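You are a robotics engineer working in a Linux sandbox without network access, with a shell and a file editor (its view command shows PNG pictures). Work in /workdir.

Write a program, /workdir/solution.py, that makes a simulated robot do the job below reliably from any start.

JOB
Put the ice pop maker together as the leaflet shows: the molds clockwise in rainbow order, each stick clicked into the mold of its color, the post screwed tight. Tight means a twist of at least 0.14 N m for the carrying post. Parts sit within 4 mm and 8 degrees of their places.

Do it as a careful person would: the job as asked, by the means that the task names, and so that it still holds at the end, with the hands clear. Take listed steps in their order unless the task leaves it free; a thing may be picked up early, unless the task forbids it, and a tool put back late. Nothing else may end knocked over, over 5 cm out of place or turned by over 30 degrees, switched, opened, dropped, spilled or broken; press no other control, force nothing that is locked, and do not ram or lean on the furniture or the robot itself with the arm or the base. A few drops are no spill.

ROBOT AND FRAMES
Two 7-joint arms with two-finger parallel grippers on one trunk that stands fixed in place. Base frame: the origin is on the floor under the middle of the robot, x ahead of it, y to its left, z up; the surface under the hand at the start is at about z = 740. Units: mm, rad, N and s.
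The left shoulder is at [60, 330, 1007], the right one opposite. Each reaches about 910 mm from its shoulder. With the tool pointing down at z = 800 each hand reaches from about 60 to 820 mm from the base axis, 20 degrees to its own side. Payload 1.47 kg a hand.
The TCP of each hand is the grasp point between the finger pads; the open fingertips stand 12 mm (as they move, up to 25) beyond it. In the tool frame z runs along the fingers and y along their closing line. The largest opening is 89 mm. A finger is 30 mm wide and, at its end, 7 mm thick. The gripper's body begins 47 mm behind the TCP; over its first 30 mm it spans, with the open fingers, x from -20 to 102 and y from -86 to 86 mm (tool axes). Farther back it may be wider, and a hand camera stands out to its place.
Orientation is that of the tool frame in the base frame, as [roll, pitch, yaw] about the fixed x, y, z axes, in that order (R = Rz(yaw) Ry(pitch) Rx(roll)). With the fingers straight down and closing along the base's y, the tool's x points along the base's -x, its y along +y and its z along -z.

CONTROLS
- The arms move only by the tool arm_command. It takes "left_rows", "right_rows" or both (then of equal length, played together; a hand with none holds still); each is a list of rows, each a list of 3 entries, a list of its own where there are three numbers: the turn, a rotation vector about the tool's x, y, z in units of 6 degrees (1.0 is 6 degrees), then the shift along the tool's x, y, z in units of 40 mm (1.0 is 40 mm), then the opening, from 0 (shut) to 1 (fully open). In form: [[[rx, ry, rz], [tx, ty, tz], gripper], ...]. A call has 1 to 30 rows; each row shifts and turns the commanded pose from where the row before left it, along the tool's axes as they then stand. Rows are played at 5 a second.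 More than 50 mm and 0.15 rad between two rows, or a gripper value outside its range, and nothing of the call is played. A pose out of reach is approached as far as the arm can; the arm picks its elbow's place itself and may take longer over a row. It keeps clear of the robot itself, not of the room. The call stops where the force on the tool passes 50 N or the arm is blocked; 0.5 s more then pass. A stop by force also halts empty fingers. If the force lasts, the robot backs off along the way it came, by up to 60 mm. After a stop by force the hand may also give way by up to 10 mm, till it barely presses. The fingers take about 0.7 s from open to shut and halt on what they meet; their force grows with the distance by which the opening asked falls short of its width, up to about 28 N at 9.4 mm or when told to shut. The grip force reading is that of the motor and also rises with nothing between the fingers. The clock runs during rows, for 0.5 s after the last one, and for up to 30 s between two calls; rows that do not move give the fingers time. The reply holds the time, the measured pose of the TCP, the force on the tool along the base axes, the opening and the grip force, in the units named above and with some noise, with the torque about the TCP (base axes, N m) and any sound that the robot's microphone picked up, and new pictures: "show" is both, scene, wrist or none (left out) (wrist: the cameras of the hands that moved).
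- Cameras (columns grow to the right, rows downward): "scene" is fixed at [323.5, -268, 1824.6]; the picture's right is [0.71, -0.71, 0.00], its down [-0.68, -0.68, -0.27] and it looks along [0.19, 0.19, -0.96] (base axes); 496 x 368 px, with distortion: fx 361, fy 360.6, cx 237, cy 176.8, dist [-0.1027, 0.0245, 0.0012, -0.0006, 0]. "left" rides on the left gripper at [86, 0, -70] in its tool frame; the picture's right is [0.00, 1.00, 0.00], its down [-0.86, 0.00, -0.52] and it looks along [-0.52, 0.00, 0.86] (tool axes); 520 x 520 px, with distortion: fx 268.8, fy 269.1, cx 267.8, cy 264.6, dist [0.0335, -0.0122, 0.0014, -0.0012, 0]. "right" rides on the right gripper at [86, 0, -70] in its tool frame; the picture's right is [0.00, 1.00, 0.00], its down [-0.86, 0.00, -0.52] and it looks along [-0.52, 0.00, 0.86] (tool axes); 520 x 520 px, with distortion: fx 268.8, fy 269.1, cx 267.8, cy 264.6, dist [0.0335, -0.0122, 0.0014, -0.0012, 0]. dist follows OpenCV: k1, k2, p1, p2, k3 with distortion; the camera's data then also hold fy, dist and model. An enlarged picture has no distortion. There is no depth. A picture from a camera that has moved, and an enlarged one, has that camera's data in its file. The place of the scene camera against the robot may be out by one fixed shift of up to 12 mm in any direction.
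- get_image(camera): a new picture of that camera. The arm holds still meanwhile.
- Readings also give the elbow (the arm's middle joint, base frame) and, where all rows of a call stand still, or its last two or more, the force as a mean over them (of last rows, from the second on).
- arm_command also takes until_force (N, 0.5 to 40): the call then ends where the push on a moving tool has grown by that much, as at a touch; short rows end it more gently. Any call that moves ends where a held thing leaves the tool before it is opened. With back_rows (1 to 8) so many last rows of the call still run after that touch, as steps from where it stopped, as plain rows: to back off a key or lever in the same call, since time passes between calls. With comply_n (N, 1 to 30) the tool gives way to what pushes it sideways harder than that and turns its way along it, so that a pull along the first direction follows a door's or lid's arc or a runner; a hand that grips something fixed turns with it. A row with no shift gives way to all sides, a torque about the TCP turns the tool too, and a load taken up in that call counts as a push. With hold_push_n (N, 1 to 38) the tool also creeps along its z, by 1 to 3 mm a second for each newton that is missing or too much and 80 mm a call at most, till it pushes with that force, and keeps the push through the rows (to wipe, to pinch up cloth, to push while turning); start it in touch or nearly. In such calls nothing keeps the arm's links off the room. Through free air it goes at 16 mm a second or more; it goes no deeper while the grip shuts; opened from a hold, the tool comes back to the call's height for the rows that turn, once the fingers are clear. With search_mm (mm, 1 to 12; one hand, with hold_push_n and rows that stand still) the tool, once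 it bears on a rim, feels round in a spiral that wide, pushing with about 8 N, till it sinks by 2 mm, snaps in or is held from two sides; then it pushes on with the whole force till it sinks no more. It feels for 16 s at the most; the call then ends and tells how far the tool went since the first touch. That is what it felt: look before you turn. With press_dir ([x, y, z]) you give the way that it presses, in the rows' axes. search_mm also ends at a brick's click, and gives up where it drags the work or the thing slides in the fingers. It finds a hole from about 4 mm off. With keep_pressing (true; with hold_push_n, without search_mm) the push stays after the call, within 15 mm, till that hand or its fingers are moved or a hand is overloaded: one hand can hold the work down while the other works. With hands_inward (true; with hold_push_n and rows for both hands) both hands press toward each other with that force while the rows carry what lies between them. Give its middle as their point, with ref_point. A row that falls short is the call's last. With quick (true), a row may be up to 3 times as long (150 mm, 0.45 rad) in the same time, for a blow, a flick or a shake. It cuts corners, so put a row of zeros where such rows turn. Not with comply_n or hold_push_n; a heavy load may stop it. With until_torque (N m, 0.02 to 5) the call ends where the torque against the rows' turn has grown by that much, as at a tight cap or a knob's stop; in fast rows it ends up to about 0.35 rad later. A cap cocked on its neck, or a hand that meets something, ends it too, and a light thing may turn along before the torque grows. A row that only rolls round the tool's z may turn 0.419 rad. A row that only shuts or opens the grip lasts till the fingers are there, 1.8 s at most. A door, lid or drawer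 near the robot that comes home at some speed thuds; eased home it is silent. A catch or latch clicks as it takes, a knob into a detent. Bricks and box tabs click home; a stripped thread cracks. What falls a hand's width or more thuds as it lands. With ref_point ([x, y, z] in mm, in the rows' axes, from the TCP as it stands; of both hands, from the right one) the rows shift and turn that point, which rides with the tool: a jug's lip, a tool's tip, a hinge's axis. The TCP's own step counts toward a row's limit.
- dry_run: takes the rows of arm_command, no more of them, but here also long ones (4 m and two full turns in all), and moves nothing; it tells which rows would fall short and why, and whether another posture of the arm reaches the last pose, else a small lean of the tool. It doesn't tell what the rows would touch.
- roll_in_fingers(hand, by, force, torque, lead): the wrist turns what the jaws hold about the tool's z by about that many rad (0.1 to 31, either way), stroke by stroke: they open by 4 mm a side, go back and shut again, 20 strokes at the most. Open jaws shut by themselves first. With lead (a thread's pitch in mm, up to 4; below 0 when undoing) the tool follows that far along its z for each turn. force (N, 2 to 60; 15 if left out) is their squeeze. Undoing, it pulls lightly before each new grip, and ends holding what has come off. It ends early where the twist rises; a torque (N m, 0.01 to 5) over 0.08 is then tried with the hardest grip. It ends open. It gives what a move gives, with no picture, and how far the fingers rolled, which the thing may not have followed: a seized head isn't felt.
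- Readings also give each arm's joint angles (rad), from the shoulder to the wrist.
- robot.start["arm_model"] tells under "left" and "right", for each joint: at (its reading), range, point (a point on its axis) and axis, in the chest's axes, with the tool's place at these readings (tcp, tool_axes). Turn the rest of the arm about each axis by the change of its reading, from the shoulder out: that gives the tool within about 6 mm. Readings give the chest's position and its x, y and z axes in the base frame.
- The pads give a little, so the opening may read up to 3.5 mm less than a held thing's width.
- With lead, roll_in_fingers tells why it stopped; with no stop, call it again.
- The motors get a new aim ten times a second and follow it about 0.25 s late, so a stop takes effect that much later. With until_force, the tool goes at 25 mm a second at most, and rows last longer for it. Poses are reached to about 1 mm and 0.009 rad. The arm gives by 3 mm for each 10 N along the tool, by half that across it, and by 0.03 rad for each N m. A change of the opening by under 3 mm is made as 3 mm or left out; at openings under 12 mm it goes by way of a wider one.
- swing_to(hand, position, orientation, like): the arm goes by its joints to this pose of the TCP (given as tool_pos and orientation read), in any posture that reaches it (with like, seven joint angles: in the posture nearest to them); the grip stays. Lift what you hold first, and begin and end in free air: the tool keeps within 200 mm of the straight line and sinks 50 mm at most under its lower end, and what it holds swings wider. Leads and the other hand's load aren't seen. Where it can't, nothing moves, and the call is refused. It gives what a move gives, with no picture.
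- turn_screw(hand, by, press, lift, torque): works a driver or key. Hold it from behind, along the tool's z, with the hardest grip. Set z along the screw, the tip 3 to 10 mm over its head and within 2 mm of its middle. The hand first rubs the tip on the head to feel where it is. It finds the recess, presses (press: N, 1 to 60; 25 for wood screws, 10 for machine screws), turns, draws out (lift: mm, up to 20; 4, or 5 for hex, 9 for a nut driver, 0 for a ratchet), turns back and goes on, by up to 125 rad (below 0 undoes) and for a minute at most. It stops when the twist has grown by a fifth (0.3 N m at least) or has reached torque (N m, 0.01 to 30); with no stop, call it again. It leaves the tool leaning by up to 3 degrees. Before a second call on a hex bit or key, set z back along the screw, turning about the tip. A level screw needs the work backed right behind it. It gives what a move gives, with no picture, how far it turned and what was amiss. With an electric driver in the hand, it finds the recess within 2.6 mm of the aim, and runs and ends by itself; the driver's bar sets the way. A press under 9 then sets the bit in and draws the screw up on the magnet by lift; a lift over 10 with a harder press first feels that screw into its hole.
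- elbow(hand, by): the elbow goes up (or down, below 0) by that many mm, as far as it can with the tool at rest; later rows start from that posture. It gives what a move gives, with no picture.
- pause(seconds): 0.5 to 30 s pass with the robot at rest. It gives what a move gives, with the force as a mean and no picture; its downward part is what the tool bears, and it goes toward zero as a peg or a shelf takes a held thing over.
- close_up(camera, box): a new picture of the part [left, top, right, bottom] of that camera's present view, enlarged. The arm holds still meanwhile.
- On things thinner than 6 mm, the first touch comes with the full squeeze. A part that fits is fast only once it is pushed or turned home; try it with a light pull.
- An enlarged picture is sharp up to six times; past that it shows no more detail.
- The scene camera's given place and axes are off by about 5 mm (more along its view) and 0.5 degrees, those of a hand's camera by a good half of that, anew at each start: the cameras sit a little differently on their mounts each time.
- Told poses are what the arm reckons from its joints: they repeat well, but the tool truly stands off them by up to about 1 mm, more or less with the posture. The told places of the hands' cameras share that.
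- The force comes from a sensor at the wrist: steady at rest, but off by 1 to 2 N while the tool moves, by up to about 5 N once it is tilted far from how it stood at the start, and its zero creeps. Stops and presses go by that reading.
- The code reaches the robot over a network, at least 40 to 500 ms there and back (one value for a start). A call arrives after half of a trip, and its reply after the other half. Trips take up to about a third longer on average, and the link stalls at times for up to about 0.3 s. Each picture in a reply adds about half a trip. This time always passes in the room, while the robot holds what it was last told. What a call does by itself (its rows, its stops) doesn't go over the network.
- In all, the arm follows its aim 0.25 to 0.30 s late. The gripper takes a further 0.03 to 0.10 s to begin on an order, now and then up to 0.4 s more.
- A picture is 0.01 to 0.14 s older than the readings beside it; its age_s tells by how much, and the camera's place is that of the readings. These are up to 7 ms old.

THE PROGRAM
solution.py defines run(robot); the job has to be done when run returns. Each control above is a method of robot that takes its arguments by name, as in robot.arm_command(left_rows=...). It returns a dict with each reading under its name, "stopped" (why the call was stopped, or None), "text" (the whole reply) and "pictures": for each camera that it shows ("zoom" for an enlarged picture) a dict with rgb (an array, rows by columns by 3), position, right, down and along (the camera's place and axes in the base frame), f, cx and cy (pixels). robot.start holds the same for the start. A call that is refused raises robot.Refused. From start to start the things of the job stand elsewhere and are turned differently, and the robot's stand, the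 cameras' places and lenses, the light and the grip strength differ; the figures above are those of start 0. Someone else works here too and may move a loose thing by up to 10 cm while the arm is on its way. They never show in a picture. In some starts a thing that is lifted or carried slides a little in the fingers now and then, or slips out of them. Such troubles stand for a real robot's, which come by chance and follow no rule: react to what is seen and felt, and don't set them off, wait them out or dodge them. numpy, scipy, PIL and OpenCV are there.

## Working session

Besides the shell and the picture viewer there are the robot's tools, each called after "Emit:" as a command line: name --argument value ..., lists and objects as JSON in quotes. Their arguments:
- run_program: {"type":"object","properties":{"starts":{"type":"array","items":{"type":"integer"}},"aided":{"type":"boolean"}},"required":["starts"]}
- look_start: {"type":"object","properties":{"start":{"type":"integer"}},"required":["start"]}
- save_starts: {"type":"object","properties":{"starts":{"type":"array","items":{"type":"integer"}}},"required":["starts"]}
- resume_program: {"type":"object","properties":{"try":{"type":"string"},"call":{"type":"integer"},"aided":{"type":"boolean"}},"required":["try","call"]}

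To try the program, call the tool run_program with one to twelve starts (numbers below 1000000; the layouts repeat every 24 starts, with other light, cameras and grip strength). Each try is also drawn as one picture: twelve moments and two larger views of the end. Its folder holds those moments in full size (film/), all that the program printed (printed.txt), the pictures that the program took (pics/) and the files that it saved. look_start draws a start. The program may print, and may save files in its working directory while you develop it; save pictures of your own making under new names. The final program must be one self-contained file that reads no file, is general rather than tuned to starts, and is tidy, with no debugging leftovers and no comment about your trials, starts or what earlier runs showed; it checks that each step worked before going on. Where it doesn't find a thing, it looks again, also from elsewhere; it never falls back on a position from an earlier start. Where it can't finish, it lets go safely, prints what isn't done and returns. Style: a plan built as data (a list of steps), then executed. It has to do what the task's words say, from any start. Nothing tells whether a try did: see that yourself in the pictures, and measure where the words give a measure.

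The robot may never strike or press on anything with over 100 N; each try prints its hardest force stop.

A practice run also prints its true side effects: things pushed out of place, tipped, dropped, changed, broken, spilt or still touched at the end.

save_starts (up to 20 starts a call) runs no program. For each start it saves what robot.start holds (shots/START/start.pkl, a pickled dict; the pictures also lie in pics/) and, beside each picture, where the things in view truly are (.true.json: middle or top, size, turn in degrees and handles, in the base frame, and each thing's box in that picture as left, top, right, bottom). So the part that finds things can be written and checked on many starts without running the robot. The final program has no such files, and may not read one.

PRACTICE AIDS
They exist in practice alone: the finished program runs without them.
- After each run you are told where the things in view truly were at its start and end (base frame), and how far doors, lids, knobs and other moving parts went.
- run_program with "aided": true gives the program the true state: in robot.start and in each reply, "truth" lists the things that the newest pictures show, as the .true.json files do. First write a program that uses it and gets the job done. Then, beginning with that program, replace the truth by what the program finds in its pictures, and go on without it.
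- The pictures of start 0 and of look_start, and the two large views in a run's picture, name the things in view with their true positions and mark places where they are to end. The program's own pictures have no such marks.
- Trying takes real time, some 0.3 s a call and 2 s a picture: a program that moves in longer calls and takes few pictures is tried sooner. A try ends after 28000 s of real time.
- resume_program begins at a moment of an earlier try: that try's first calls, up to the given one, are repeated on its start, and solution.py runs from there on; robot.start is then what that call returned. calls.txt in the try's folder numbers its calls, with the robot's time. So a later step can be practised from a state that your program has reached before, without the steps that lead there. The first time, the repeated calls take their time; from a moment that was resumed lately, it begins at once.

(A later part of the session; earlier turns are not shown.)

```bash
cd /workdir && cat dev/src/60_grips* 
```

```text
# ---------------------------------------------------------------- ways to hold a thing

class Grip:
    """The tool's pose in a thing's frame, the width between the pads, how poor the hold is, and how far
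    from the thing each open finger passes."""

    def __init__(self, tool, width, cost=0.0, play=7.0):
        self.tool, self.width, self.cost, self.play = tool, width, cost, play

    @property
    def opening(self):
        return max(self.width + 2 * self.play, 13)

    def but(self, cost, play=None):
        return Grip(self.tool, self.width, self.cost + cost, play or self.play)


def clearance(grips, poses, boxes, opened=True, enough=12.0):
    """The gripper's least gap to some boxes, for each grip and its list of tool poses (n, m, 4, 4)."""
    sizes = np.array([grip.opening if opened else grip.width for grip in grips])
    gaps = np.zeros(len(grips))
    for size in np.unique(sizes):
        placings = gripper_boxes(size).at(poses[sizes == size].reshape(-1, 4, 4))
        gaps[sizes == size] = placings.gap(boxes, enough).reshape(-1, poses.shape[1]).min(1)
    return gaps


def tools_of(grips):
    return np.reshape([grip.tool for grip in grips], (-1, 1, 4, 4))


BACK = 70.0
WAY_IN = np.array([shift(z=-back) for back in (0, 22, 46, BACK)])
WAY_UP = np.array([shift(z=up) for up in (25, 50, 75)])
ALL_ROUND = np.arange(-18, 18) * np.pi / 18


def grips_at(spot, width, cost, leans=np.r_[ALL_ROUND, ALL_ROUND + np.pi / 36], depths=(4, 7, 12)):
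    """Grips that close along a spot's x axis. With no lean they come from its z; the tips reach `depth` beyond it."""
    return [Grip(spot @ turn('z', side) @ turn('y', np.pi + lean) @ shift(z=depth - tip_reach(width)), width,
                 cost + 0.04 * max(12 - depth, 0) ** 2)
            for side in (np.pi / 2, -np.pi / 2) for lean in leans for depth in depths]


def spot(z, spin=0.0):
    return shift(z=z) @ turn('z', spin)


def free_of(shape, grips):
    """The grips in which only the pads touch the shape."""
    snug = [grip.but(0, 2.0) for grip in grips]
    gaps = np.minimum(clearance(snug, tools_of(grips), shape.boxes, enough=2), clearance(grips, tools_of(grips) @ WAY_IN, shape.boxes, enough=2))
    return [grip for grip, gap in zip(grips, gaps) if gap > 0.8]


ACROSS = np.pi / 2
GRIPS = {
    MOLD: joined(grips_at(spot(z), 43.6 + z / 14, 0) + grips_at(spot(z, ACROSS), 25.6 + z / 13, 0.3) for z in (32, 12, -8, -27)),
    STICK: joined(grips_at(spot(z, spin), width, cost + 8 * abs(spin)) for spin in (0, 0.25, -0.25)
                  for z, width, cost in ((-23, 14, 0), (-33, 14, 0.4), (36, 20.5, 0.4)))
    + grips_at(spot(9), 51, 1) + grips_at(spot(2), 51, 1, (ACROSS, -ACROSS)) + grips_at(spot(9, ACROSS), 33, 2)
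    + grips_at(spot(-26, ACROSS), 3, 1.5) + grips_at(spot(34, ACROSS), 9.4, 1)
    + joined(grips_at(shift(x, y, 6.5) @ turn('y', ACROSS), 12, 5, depths=(4.5, 7))
             for x, y in [(x, y) for x in (0, 8, -8, 15, -15) for y in (14, -14)] + [(20, 0), (-20, 0)]),
    POST: joined(grips_at(spot(z, spin), width, cost, ALL_ROUND[(np.abs(np.sin(ALL_ROUND)) > 0.7)])
                 for spin in ALL_ROUND[:18] for z, width, cost in ((-25, 14, 1), (0, 14, 0), (22, 14, 0), (62, 31.6, 2))),
    STAND: joined(grips_at(pocket @ shift(0, 3, 27), 50.5, 0, np.linspace(-1.04, 1.04, 21), (10,)) for pocket in POCKETS)}
TOP_GRIPS = {
    MOLD: grips_at(spot(32), 46, 0, (0, 0.1, 0.2, 0.3, -0.1, -0.2, -0.3), (8, 13)),
    STICK: grips_at(spot(36), 20.5, 0, (0,), (20,)) + grips_at(spot(36), 20.5, 1, (0, 0.15, -0.15), (14,)),
    POST: joined(grips_at(spot(62, spin), 31.6, 0, (0,), (12,)) for spin in ALL_ROUND[:18:2])}
GRIPS = {shape: free_of(shape, grips + TOP_GRIPS.get(shape, [])) for shape, grips in GRIPS.items()}
TWINS = {MOLD: (0, np.pi), STICK: (0, np.pi), POST: ALL_ROUND[::3]}
MOST_LEAN = {MOLD: 0.45, STICK: 0.3, POST: 0.2}
HOVER = {MOLD: 70.0, STICK: 65.0, POST: 45.0}
STROKE = 2.1
STROKE_PATH = np.array([turn('z', roll) for roll in np.linspace(0, STROKE, 5)])
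SCREWING_ROOM = around(18, 18, 0, 140) + disc(48, 135, 205) + disc(80, 200, 520)


class Planner(Finder):
    """Chooses how to pick a part up, whether to pass it from hand to hand, and how to set it in."""

    def reachable(self, hand, poses, things):
        """Which lists of poses (n, m, 4, 4) the arm reaches in one posture, with its links clear of the things."""
        q, ok = hand.chain.inverse(poses)
        ok &= hand.chain.links(q).gap(things, 15) > 8
        steady = np.abs(np.diff(q.reshape(len(poses), -1, 7), axis=1)).max((1, 2)) < 1.0
        return ok.reshape(len(poses), -1).all(1) & steady

    def picks(self, hand, thing, extra=Boxes()):
        """The grips by which the hand can take a thing where it is, the best first."""
        tilts = np.arccos(-(thing.pose @ tools_of(GRIPS[thing.shape]))[:, 0, 2, 2].clip(-1, 1))
        grips = [grip.but(3 * tilt ** 2 + cost, play) for grip, tilt in zip(GRIPS[thing.shape], tilts) if tilt < 1.05
                 for play, cost in ((7.0, 0), (3.5, 2))]
        clutter = self.clutter(thing) + self.walls + hand.other.resting_boxes() + extra
        rise = shift()[None] if thing is self.stand else WAY_UP
        tests = (
            lambda g, T: (clearance(g, T, self.table + self.plates, False), 0.3, 4, 0.8),
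            lambda g, T: (clearance(g, T @ WAY_IN, clutter), 1.0, 9, 0.8),
            lambda g, T: (clearance(g, rise @ T, clutter, False), 0.0, 4, 0.3),
            lambda g, T: (clearance(g, T, self.cloth), -99, 6, 0.3),
            lambda g, T: (1.0 * self.reachable(hand, np.hstack([T, T @ WAY_IN[-1], rise[-1] @ T]), clutter + self.table), 0.5, 0, 0))
        for test in tests:
            if grips:
                gaps, least, wanted, price = test(grips, thing.pose @ tools_of(grips))
                grips = [grip.but(price * max(wanted - gap, 0)) for grip, gap in zip(grips, gaps) if gap > least]
        return sorted(grips, key=lambda grip: grip.cost)

    def settings(self, hand, part, grips):
        """The grips in which the hand can set the part in, camera outward, each with the part's turn in its seat."""
        options = [(grip.but(0, 4.0), spin) for grip in grips for spin in TWINS[part.shape]
                   if -grip.tool[2, 2] > np.cos(MOST_LEAN[part.shape])
                   and (part is self.post or (turn('z', spin) @ grip.tool)[1, 0] > 0.8)]
        if not options:
            return []
        grips = [grip for grip, _ in options]
        tools = np.array([[self.stand.pose @ part.seat @ turn('z', spin) @ grip.tool] for grip, spin in options])
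        work = tools @ (STROKE_PATH if part is self.post else shift()[None])
        clutter = self.clutter(part)
        gaps = clearance(grips, np.hstack([work, tools @ WAY_IN[1:], WAY_UP[:2] @ tools]), clutter)
        costs = 0.6 * np.maximum(9 - gaps, 0)
        if hand.other.held is self.stand:
            clutter += hand.other.arm_boxes()
            room = clearance(grips, work, hand.other.arm_boxes(), enough=60)
            gaps, costs = np.minimum(gaps, room), costs + (60 - room) / 10
        ok = self.reachable(hand, np.hstack([shift(z=HOVER[part.shape]) @ tools, work]), clutter + self.walls) & (gaps > 1.0)
        if part is self.post:
            costs += 0.3 * np.abs(hand.chain.inverse(work)[0][:, 6]).reshape(len(work), -1).max(1)
        found = [(grip.but(cost + 12 * (1 - grip.tool[2, 2] ** 2), 6.0), spin)
                 for (grip, spin), cost, good in zip(options, costs, ok) if good]
        return sorted(found, key=lambda option: option[0].cost)

    def passes(self, giving, grips):
        """The grips that the other hand can take while one holds the part, the best first."""
        if not grips:
            return []
        shut, opened = (gripper_boxes(gap).at(giving.tool) for gap in (giving.width, giving.width + 12))
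        leaving = sum((gripper_boxes(giving.width + 12).at(giving.tool @ back) for back in WAY_IN[1:3]), opened)
        gaps = np.minimum(clearance(grips, tools_of(grips) @ WAY_IN, shut), clearance(grips, tools_of(grips), leaving, False))
        return sorted((grip.but(0.5 * max(10 - gap, 0)) for grip, gap in zip(grips, gaps) if gap > 3), key=lambda grip: grip.cost)

    def meeting(self, hand, part, giving, taking):
        """A pose of the part, low over the table, in which one hand can pass it to the other. None if there is none."""
        a, b = giving.tool[:3, 2], taking.tool[:3, 2]
        middle = frame(a + b + 0.01 * taking.tool[:3, 0], hand.side * (a - b) + 1e-6, (giving.tool + taking.tool)[:3, 3] / 2)
        options = [(abs(pitch - 0.3) + abs(roll) + abs(yaw) + (z - 880) / 60 + abs(y) / 300 + abs(x - 500) / 150,
                    shift(x, y, z) @ turn('z', yaw) @ turn('y', -pitch) @ turn('x', roll) @ frame(-UP, (0, -1, 0)) @ inv(middle))
                   for x in (440, 505, 570) for y in (-130, 0, 130) for z in (880, 940, 1000) for pitch in (0, 0.45, 0.9, 1.35)
                   for roll, yaw in ((0, 0), (0.35, 0), (-0.35, 0), (0, 0.4), (0, -0.4))]
        poses = np.array([H for _, H in sorted(options, key=lambda option: option[0])])
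        things = self.obstacles(part) + self.cloth
        for batch in np.array_split(poses, 9):
            for arm, grip in ((hand, giving), (hand.other, taking)):
                tools = batch[:, None] @ grip.tool @ WAY_IN[[0, -1]]
                if len(batch):
                    batch = batch[(clearance([grip] * len(batch), tools, things, enough=30) > 25) & self.reachable(arm, tools, things)]
            for H in batch[part.shape.boxes.at(batch).gap(things) > 25] if len(batch) else ():
                links = [arm.chain.links(arm.chain.inverse(H @ grip.tool)[0]) for arm, grip in ((hand, giving), (hand.other, taking))]
                if links[0].gap(Boxes(links[1].poses[0], links[1].halves), 60)[0] > 50:
                    return H
        return None

    def route(self, hand, part, giving, passes, endings):
        """The way on from a hold with at most so many passes: its cost, and the next grip and meeting if any."""
        direct = self.settings(hand, part, [Grip(giving.tool, giving.width)])
        if direct:
            return direct[0][0].cost, None
        if hand.other not in endings:
            endings[hand.other] = [grip for grip, _ in self.settings(hand.other, part, TOP_GRIPS[part.shape])]
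        for taking in self.passes(giving, endings[hand.other])[:4] if passes else ():
            H = self.meeting(hand, part, giving, taking)
            if H is not None:
                return 6 + taking.cost, (taking, H)
        if passes > 1:
            sideways = [g for g in GRIPS[part.shape] if g.tool[2, 3] < 5 and abs(g.tool[2, 2]) < 0.4 or g.tool[2, 2] > 0.6]
            for taking in self.passes(giving, sideways)[:12]:
                cost, _ = self.route(hand.other, part, taking, 1, endings)
                H = self.meeting(hand, part, giving, taking) if cost < np.inf else None
                if H is not None:
                    return 8 + taking.cost + cost, (taking, H)
        return np.inf, None

    def choose_pick(self, part):
        """The hand and grip with which the part gets into its seat most easily."""
        options = sorted(((grip, hand) for hand in self.hands for grip in self.picks(hand, part)), key=lambda o: o[0].cost)
        best, endings = (np.inf, None, None), {}
        for hand in self.hands:
            for grip, _ in self.settings(hand, part, [grip for grip, owner in options if owner is hand])[:1]:
                pick = next(g for g, owner in options if g.tool is grip.tool and owner is hand)
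                best = min(best, (grip.cost + 2 * (hand is not self.nearer_hand(part)), hand, pick), key=lambda o: o[0])
        for passes, least, tries in ((1, 6, 60), (2, 14, 6)):
            for grip, hand in options[:tries]:
                if grip.cost + least + 1 < best[0]:
                    cost = grip.cost + self.route(hand, part, grip, passes, endings)[0]
                    best = min(best, (cost + 2 * (hand is not self.nearer_hand(part)), hand, grip), key=lambda o: o[0])
        if best[1] is None:
            raise Trouble(f'there is no way to take the {part.name}')
        return best[1:]

    def steadying_grips(self, hand, move=np.eye(4)):
        """The grips on the stand, after a move of it, that leave the other hand room to turn the post."""
        here = self.stand.pose
        self.stand.pose = move @ here
        grips = self.picks(hand, self.stand, SCREWING_ROOM.at(self.stand.pose))
        self.stand.pose = here
        return grips

    def stand_moves(self):
        """The free moves of the stand over the table, and no move at all; first those that suit both hands best."""
        here = self.stand.pose
        shifts = np.array([np.eye(4)] + [shift(x - here[0, 3], y) for x in range(430, 680, 20) for y in range(-120, 121, 15)])
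        things = self.clutter(self.stand, *self.riders())
        body = disc(87, 0, POCKET_TOP, 6).at(here)
        gaps = [body.at(np.eye(4) + share * (shifts - np.eye(4))).gap(things + self.plates + self.cloth, 10)
                for share in np.linspace(0, 1, 9)]
        shifts = shifts[np.min(gaps, axis=0) > min(gaps[0][0] - 0.5, 4)]
        work = np.array([pocket @ frame((0, -0.15, -1), (0, 1, 0), (0, 0, z)) for pocket in POCKETS for z in (95, 200)])
        missed = sum((~hand.chain.inverse(shifts[:, None] @ here @ work)[1]).reshape(len(shifts), -1).sum(1) for hand in self.hands)
        lengths = np.linalg.norm(shifts[:, :3, 3], axis=1)
        near_edge = np.maximum(485 - (shifts @ here)[:, 0, 3], 0) / 20
        costs = 2 * missed + near_edge + 1.5 * (lengths > 0) + lengths / 150 + (60 - body.at(shifts).gap(things, 60)) / 30
        moves = [(cost + (yaw != 0) * (0.3 if length else 1.5), S @ here @ turn('z', yaw) @ inv(here))
                 for S, cost, length in zip(shifts, costs, lengths) for yaw in (0, 0.35, -0.35)]
        return [move for _, move in sorted(moves, key=lambda option: option[0])[:45]]

    def free_spots(self, hand):
        """Tool poses in which the held part is as low as can be on a bare piece of the table, the best first."""
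        part, load = hand.held, hand.tool_boxes()
        turns = [turn('z', yaw) @ turn('y', tilt) @ DOWN @ turn('z', roll) for yaw in ALL_ROUND[::6]
                 for tilt in (0, 0.4, 0.8, 1.1) for roll in ALL_ROUND[::9]]
        turns.append(pose(hand.pose[:3, :3]))
        options = []
        for R in turns:
            low = resting(part.shape, R @ inv(hand.grip), TABLE_Z) @ hand.grip
            low[2, 3] += max(3 - gripper_boxes(hand.gap + 10).at(shift(500) @ low).gap(self.table)[0], 0)
            height = (low @ inv(hand.grip))[2, 3]
            options += [(height + abs(y - hand.side * 200) / 30 + abs(x - 480) / 20, shift(x, y) @ low)
                        for x in (400, 450, 500, 550) for y in range(-400, 401, 80)]
        tools = np.array([T for _, T in sorted(options, key=lambda option: option[0])])[:, None]
        things = self.clutter(part) + self.plates + self.cloth + self.walls
        tools = tools[load.at(tools[:, 0]).gap(things, 50) > 45]
        return tools[self.reachable(hand, np.hstack([tools, shift(z=60) @ tools]), things), 0] if len(tools) else tools
```

```bash
cd /workdir && cat dev/src/70_job* dev/src/80_plan*
```

```text
# ---------------------------------------------------------------- handling the things

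THREAD_PITCH, TIGHT, CLICK_FORCE = 2.0, 0.2, 40.0
# Heights over the seat: from where a part goes down slowly, and below which it is past the rim.
DESCENT = {POST: (15, 8), MOLD: (5, 4), STICK: (11, 4.8)}


class Job(Planner):
    """The skills of which the job is made."""

    def __init__(self, robot):
        super().__init__(robot)
        self.stand_in_doubt = True

    def approach(self, hand, T):
        """Goes on to a pose, feeling for anything in the way."""
        if self.glide(hand, T, 6, until_force=6)['stopped']:
            if apart(hand.pose, T)[0] > 3.5:
                self.glide(hand, hand.pose @ shift(z=-50))
                raise Trouble(f'the {hand.name} hand touched something on its way')
            self.glide(hand, hand.pose @ shift(z=-0.8))

    def close_on(self, hand, thing, grip):
        self.set_fingers(hand, 0)
        if not max(grip.width - 6, 0.3) < hand.gap < grip.width + 5:
            self.let_go(hand, grip.opening)
            raise Trouble(f'the {hand.name} hand missed the {thing.name}')
        hand.held, hand.grip, hand.width = thing, inv(thing.pose) @ hand.pose, grip.width

    def let_go(self, hand, opening=None):
        """Opens a little and draws the hand back along its fingers."""
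        hand.held = None
        self.set_fingers(hand, opening or max(hand.width + 10, 13))
        self.glide(hand, hand.pose @ shift(z=-BACK), 20)

    def notice_loss(self, hand):
        """Tells whether the hand has lost its part, which is then taken to lie below it."""
        if hand.held in self.parts and hand.gap < max(hand.width - 6, 0.3):
            part, hand.held = hand.held, None
            part.pose = shift(z=TABLE_Z + 20 - part.pose[2, 3]) @ part.pose
            return True
        return False

    def check_hold(self, hand):
        part = hand.held
        if self.notice_loss(hand):
            raise Trouble(f'the {part.name} slipped out of the {hand.name} hand')

    def behold(self, hand, lookers, *others):
        """Makes sure that the hand still has its part, and sees how it sits in the fingers. Gives the views."""
        self.check_hold(hand)
        views = [self.look(looker, np.vstack([thing.points for thing in (hand.held, *others)])) for looker in lookers]
        if not self.measure_grip(hand, views):
            raise Trouble(f'the {hand.held.name} is not seen in the {hand.name} hand')
        return views

    def still_there(self, hand, thing):
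        """Looks whether a thing is where it was seen; if the camera cannot tell, it is taken to be."""
        before, view = thing.pose, self.look(hand)
        self.notice_changes(view)
        in_sight = view.shows(placed(before, thing.shape.points), self.screens(thing)).mean() > 0.4
        return thing.pose is before and not (in_sight and self.shown(thing, view) < POOR)

    def take(self, hand, thing, grip):
        """Grips a thing where it was seen, looking on the way whether it is still there."""
        T = thing.pose @ grip.tool
        self.go(hand, T @ WAY_IN[-1])
        self.set_fingers(hand, grip.opening)
        if self.still_there(hand, thing):
            self.approach(hand, T)
            if self.still_there(hand, thing):
                return self.close_on(hand, thing, grip)
            self.glide(hand, T @ WAY_IN[-1], 15)
        raise Trouble(f'the {thing.name} is not where it was')

    def pick(self, part):
        self.locate(part)
        self.ready_stand()
        hand, grip = self.choose_pick(part)
        self.park(hand.other)
        self.take(hand, part, grip)
        hand.grip = grip.tool
        self.glide(hand, WAY_UP[-1] @ hand.pose, 15)
        return hand

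    def pass_on(self, giver, grip, meeting):
        """Hands a part over in the air and gives the hand that has it then."""
        part, taker = giver.held, giver.other
        self.park(taker)
        self.go(giver, meeting @ giver.grip)
        self.check_hold(giver)
        if not self.travel(taker, part.pose @ grip.tool @ shift(z=-BACK - 30)):
            self.go(taker, part.pose @ grip.tool @ WAY_IN[-1])
        self.set_fingers(taker, max(grip.opening, 60))
        planned = part.pose
        self.behold(giver, self.hands)
        if apart(planned, part.pose)[0] > 15 or not self.passes(Grip(giver.grip, giver.width), [grip]):
            self.park(taker)
            return giver
        taker.opening = grip.opening
        self.glide(taker, part.pose @ grip.tool @ WAY_IN[-1], still=3)
        self.approach(taker, part.pose @ grip.tool)
        self.close_on(taker, part, grip)
        self.let_go(giver)
        giver.opening = FULL_GAP
        self.glide(giver, giver.pose @ shift(z=-30), still=2)
        self.behold(taker, self.hands)
        self.park(giver)
        return taker

    def fetch(self, part):
        """Gets the part into a hand that can set it in, and gives that hand."""
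        hand = next((hand for hand in self.hands if hand.held is part), None) or self.pick(part)
        self.check_hold(hand)
        self.ready_stand()
        for _ in range(5):
            cost, step = self.route(hand, part, Grip(hand.grip, hand.width), 2, {})
            if step is None:
                break
            hand = self.pass_on(hand, *step)
        if step is not None or cost == np.inf:
            self.put_down(hand)
            raise Trouble(f'the {part.name} could not be set in from that hold')
        return hand

    def put_down(self, hand):
        self.park(hand.other)
        spot = next((T for T in self.free_spots(hand)[:12] if self.travel(hand, shift(z=60) @ T)), None)
        if spot is None:
            raise Trouble(f'there is no room to put the {hand.held.name} down')
        self.glide(hand, spot, 4, until_force=4)
        self.let_go(hand)

    def ready_stand(self):
        """Makes sure of where the stand is, and slides it to where both hands reach every pocket and can steady it."""
        if self.stand_in_doubt:
            free = [hand for hand in self.hands if not hand.held]
            self.locate_stand(min(free, key=lambda hand: hand is not self.nearer_hand(self.stand)))
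            handle = self.post if self.post.done else self.stand
            options = sorted(((grip, hand) for hand in free for grip in self.picks(hand, handle)), key=lambda o: o[0].cost)[:40]
            for move in self.stand_moves():
                if self.post.done or all(self.steadying_grips(hand, move) for hand in free):
                    if np.allclose(move, np.eye(4)) or any(self.slide_stand(hand, handle, grip, move) for grip, hand in options):
                        break
            self.stand_in_doubt = False

    def slide_stand(self, hand, handle, grip, move):
        """Moves the stand over the table with this grip. Tells whether the grip was fit for it."""
        before, things = self.stand.pose, self.clutter(self.stand, *self.riders())
        path = np.array([between(handle.pose @ grip.tool, move @ handle.pose @ grip.tool, share) for share in np.linspace(0, 1, 8)])
        path = np.vstack([path, path[-1] @ WAY_IN])[None]
        if clearance([grip], path, things)[0] < 5 or not self.reachable(hand, path, things + hand.other.resting_boxes())[0]:
            return False
        self.park(hand.other)
        self.take(hand, handle, grip)
        start = hand.pose
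        self.glide(hand, shift(z=3 * (handle is self.post)) @ move @ start, 10, until_force=12)
        self.glide(hand, shift(z=start[2, 3] - hand.pose[2, 3]) @ hand.pose)
        after = hand.pose @ inv(start) @ before
        self.note_stand(shift(*after[:2, 3], before[2, 3]) @ turn('z', yaw_of(after)))
        self.let_go(hand)
        self.locate_stand(hand)
        return True

    def bring_over_seat(self, hand):
        """Carries the held part to above its seat, and gives its turn there."""
        part = hand.held
        if not hand.other.held:
            self.park(hand.other)
        for _, spin in self.settings(hand, part, [Grip(hand.grip, hand.width)]):
            if self.travel(hand, shift(z=HOVER[part.shape]) @ self.stand.pose @ part.seat @ turn('z', spin) @ hand.grip):
                self.check_hold(hand)
                return turn('z', spin)
        raise Trouble(f'the {part.name} cannot be brought over its seat')

    def watchers(self, hand):
        """Lets the other camera watch the held part from the side, if it can. Gives the hands that watch."""
        part, down = hand.held, shift(z=-HOVER[hand.held.shape])
        points = np.vstack([part.points, placed(shift(z=-35), part.points)])
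        points = points[points[:, 2] < part.pose[2, 3]]
        screens = self.screens(part) + hand.arm_boxes() + gripper_boxes(hand.gap).at(down @ hand.pose)
        if hand.other.held or self.find_view(hand.other, points, 260, [self.look(hand)], screens, rolled=0, spread=1.35):
            return self.hands
        return [hand]

    def line_up(self, hand, spin, lookers):
        """Lines the held part up over its seat, and gives the tool's pose for the seat."""
        part = hand.held
        for _ in range(4):
            views = self.behold(hand, lookers, self.stand)
            if not self.follow_stand(views):
                raise Trouble('the stand is not where it was')
            if not self.settings(hand, part, [Grip(hand.grip, hand.width)]):
                raise Trouble(f'the {part.name} has slid in the fingers')
            seat = self.place_for(part, views) @ spin @ hand.grip
            above = shift(z=HOVER[part.shape]) @ seat
            distance, angle = apart(hand.pose, above)
            self.glide(hand, above, 8)
            if distance < 6 and angle < 0.08:
                return seat
        raise Trouble(f'the {part.name} does not hold still in the fingers')

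    def lower(self, hand, seat):
        """Lowers the held part till it touches, slowly at the last. Gives the rest of the way to its seat."""
        if not self.glide(hand, shift(z=DESCENT[hand.held.shape][0]) @ seat, 3, until_force=5)['stopped']:
            self.glide(hand, shift(z=-8) @ seat, 1.5, until_force=4)
        self.check_hold(hand)
        return (hand.pose - seat)[2, 3]

    def feel_way_in(self, hand, seat):
        """Feels round for the opening, where the part has landed on its rim."""
        down = (hand.pose[:3, :3].T @ -UP).tolist()
        self.play(hand, [[[0, 0, 0], [0, 0, 0]]] * 3, hold_push_n=8, search_mm=4, press_dir=down)
        return (hand.pose - seat)[2, 3]

    def set_in(self, hand):
        """Sets the held part into its seat, as far as it goes without force. Gives the hands that watch."""
        part, spin = hand.held, self.bring_over_seat(hand)
        lookers = self.watchers(hand)
        seat, home = self.line_up(hand, spin, lookers), DESCENT[part.shape][1]
        if self.lower(hand, seat) > home and self.feel_way_in(hand, seat) > home + 0.7:
            raise Trouble(f'the {part.name} caught on a rim')
        return lookers

    def leave_in_seat(self, hand, part, lookers):
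        """Lets go after a part was set in, and looks whether it sits as it should."""
        self.let_go(hand)
        self.set_fingers(hand, 75)
        part.seated = True
        self.note_stand(self.stand.pose)
        views = [self.look(looker, np.vstack([part.points, self.stand.points])) for looker in lookers]
        if not (self.follow_stand(views) and self.check_seat(part, views)):
            views = joined(self.locate_stand(looker) for looker in self.hands)
            if not self.check_seat(part, views):
                raise Trouble(f'the {part.name} does not sit in its place')

    def hold_stand(self, hand):
        """Takes hold of the stand from the side, out of the way of the hand that turns the post."""
        self.locate_stand(hand)
        grips = self.steadying_grips(hand)
        if not grips:
            raise Trouble('the stand cannot be held')
        self.take(hand, self.stand, grips[0])

    def start_post(self):
        """Sets the post on the stud of the steadied stand, and gives the hand that has its knob."""
        hand = self.fetch(self.post)
        self.park(hand)
        self.hold_stand(hand.other)
        self.set_in(hand)
        self.post.seated = True
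        return hand

    def retake_post(self):
        """Steadies the stand and grips the knob of the post that already stands on its stud."""
        self.ready_stand()
        hand = next((hand for hand in self.hands[::-1] if self.steadying_grips(hand.other)), self.right)
        self.hold_stand(hand.other)
        for grip, spin in self.settings(hand, self.post, TOP_GRIPS[POST][:1])[:1]:
            self.take(hand, self.post, Grip(shift(z=3) @ turn('z', spin) @ grip.tool, grip.width))
        if hand.held is not self.post:
            raise Trouble("the post's knob cannot be reached")
        return hand

    def screw_post(self, post):
        """Turns the post down, stroke by stroke on the side away from the steadying hand, till the twist is reached."""
        hand = self.retake_post() if post.seated else self.start_post()
        knob = placed(post.pose, (0, 0, 62))
        start = frame(-UP, hand.pose[:3, 0], (knob[0], knob[1], hand.pose[2, 3]))
        hand.held, tight = None, False
        for _ in range(18):
            stopped = self.call('roll_in_fingers', hand=hand.name, by=STROKE, lead=THREAD_PITCH, torque=TIGHT)['stopped']
            hand.opening = hand.gap
            if stopped:
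                tight = 'torque asked' in stopped
                break
            start[2, 3] -= THREAD_PITCH * STROKE / (2 * np.pi) * (start[2, 3] - self.stand.pose[2, 3] > 165)
            self.glide(hand, start)
        self.glide(hand, hand.pose @ shift(z=-BACK))
        self.park(hand)
        self.leave_in_seat(hand.other, post, [hand.other])
        if not tight:
            raise Trouble('the post did not become tight')

    def place_mold(self, mold):
        hand = self.fetch(mold)
        self.leave_in_seat(hand, mold, self.set_in(hand))

    def brings_along(self, hand, mold, lookers):
        """Lifts the held stick a little, and tells whether its mold comes along."""
        low, up = hand.pose, shift(z=10)
        self.glide(hand, up @ low)
        views = [self.look(looker, mold.points) for looker in lookers]
        stays, rises = (support(views, MOLD, mold.cue, T, self.screens(mold), 2.0) for T in (mold.pose, up @ mold.pose))
        self.glide(hand, low, 2, until_force=4)
        return rises > stays

    def place_stick(self, stick):
        """Sets a stick into its mold and presses ever harder till it clicks."""
        hand, snaps = self.fetch(stick), self.snaps
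        lookers = self.set_in(hand)
        touch = hand.pose
        for depth in np.arange(3, 30, 1.5):
            if self.snaps > snaps or hand.force[2] > CLICK_FORCE or self.glide(hand, shift(z=-depth) @ touch, 3, still=1)['stopped']:
                break
        self.glide(hand, shift(z=1) @ hand.pose)
        if self.snaps == snaps and not self.brings_along(hand, self.molds[self.sticks.index(stick)], lookers):
            raise Trouble(f'the {stick.name} did not click')
        self.leave_in_seat(hand, stick, lookers)

    def recover(self, unload):
        """After a trouble: sees what is still held, and gets the hands into free air.

        A loose part stays in its hand unless it is to be put down."""
        self.stand_in_doubt = True
        for hand in sorted(self.hands, key=lambda hand: hand.held is self.stand):
            if hand.held is self.stand or hand.held and hand.held.seated:
                self.let_go(hand)
            self.notice_loss(hand)
            if self.room(hand, hand.joints)[0] < 10:
                self.glide(hand, shift(z=70) @ hand.pose if hand.held else hand.pose @ shift(z=-50), 15)
        order = sorted(self.hands, key=lambda hand: hand.held is not None)
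        for _ in range(3):
            stuck = [hand for hand in order if not self.withdraw(hand)]
            for hand in stuck:
                if not self.withdraw(hand):
                    self.glide(hand, shift(z=40) @ hand.pose, 10, until_force=8)
        for hand in self.hands:
            if hand.held and unload:
                self.put_down(hand)
                self.park(hand)

    def inspect(self):
        """Looks the stand over with both cameras; a part that is not seen in its seat is no longer done."""
        views = joined(self.locate_stand(hand) for hand in self.hands)
        covered = [mold for mold, stick in zip(self.molds, self.sticks) if stick.seated]
        for part in self.riders():
            if part not in covered:
                part.done &= self.check_seat(part, views)


# ---------------------------------------------------------------- the plan

ROUNDS, TRIES = 3, 6


def make_plan(job):
    """The steps in the leaflet's order, each as (what is to be done, the skill, the part, the parts it rests on)."""
    return ([('screw the post tight', job.screw_post, job.post, [])]
            + [(f'put the {mold.name} in its pocket', job.place_mold, mold, []) for mold in job.molds]
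            + [(f'click the {stick.name} into its mold', job.place_stick, stick, [mold])
               for mold, stick in zip(job.molds, job.sticks)])


def attempt(job, title, skill, *arguments):
    """Tries a step a few times, and tells whether it worked."""
    for count in range(1, TRIES + 1):
        try:
            skill(*arguments)
            return True
        except (Trouble, job.robot.Refused) as trouble:
            print(f'{title}: {trouble}')
        for _ in range(3):
            try:
                job.recover(unload=count % 2 == 0)
                break
            except (Trouble, job.robot.Refused) as trouble:
                print(f'getting the hands free: {trouble}')
    return False


def run(robot):
    job = Job(robot)
    plan = make_plan(job)
    if attempt(job, 'find the things', job.survey):
        for _ in range(ROUNDS):
            for title, skill, part, below in plan:
                if not part.done and all(other.done for other in below):
                    part.done = attempt(job, title, skill, part)
            attempt(job, 'look the work over', job.inspect)
            if all(part.done for part in job.parts):
                break
    attempt(job, 'take the hands away', job.recover, True)
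    for title, _, part, _ in plan:
        if not part.done:
            print(f'not done: {title}')
```

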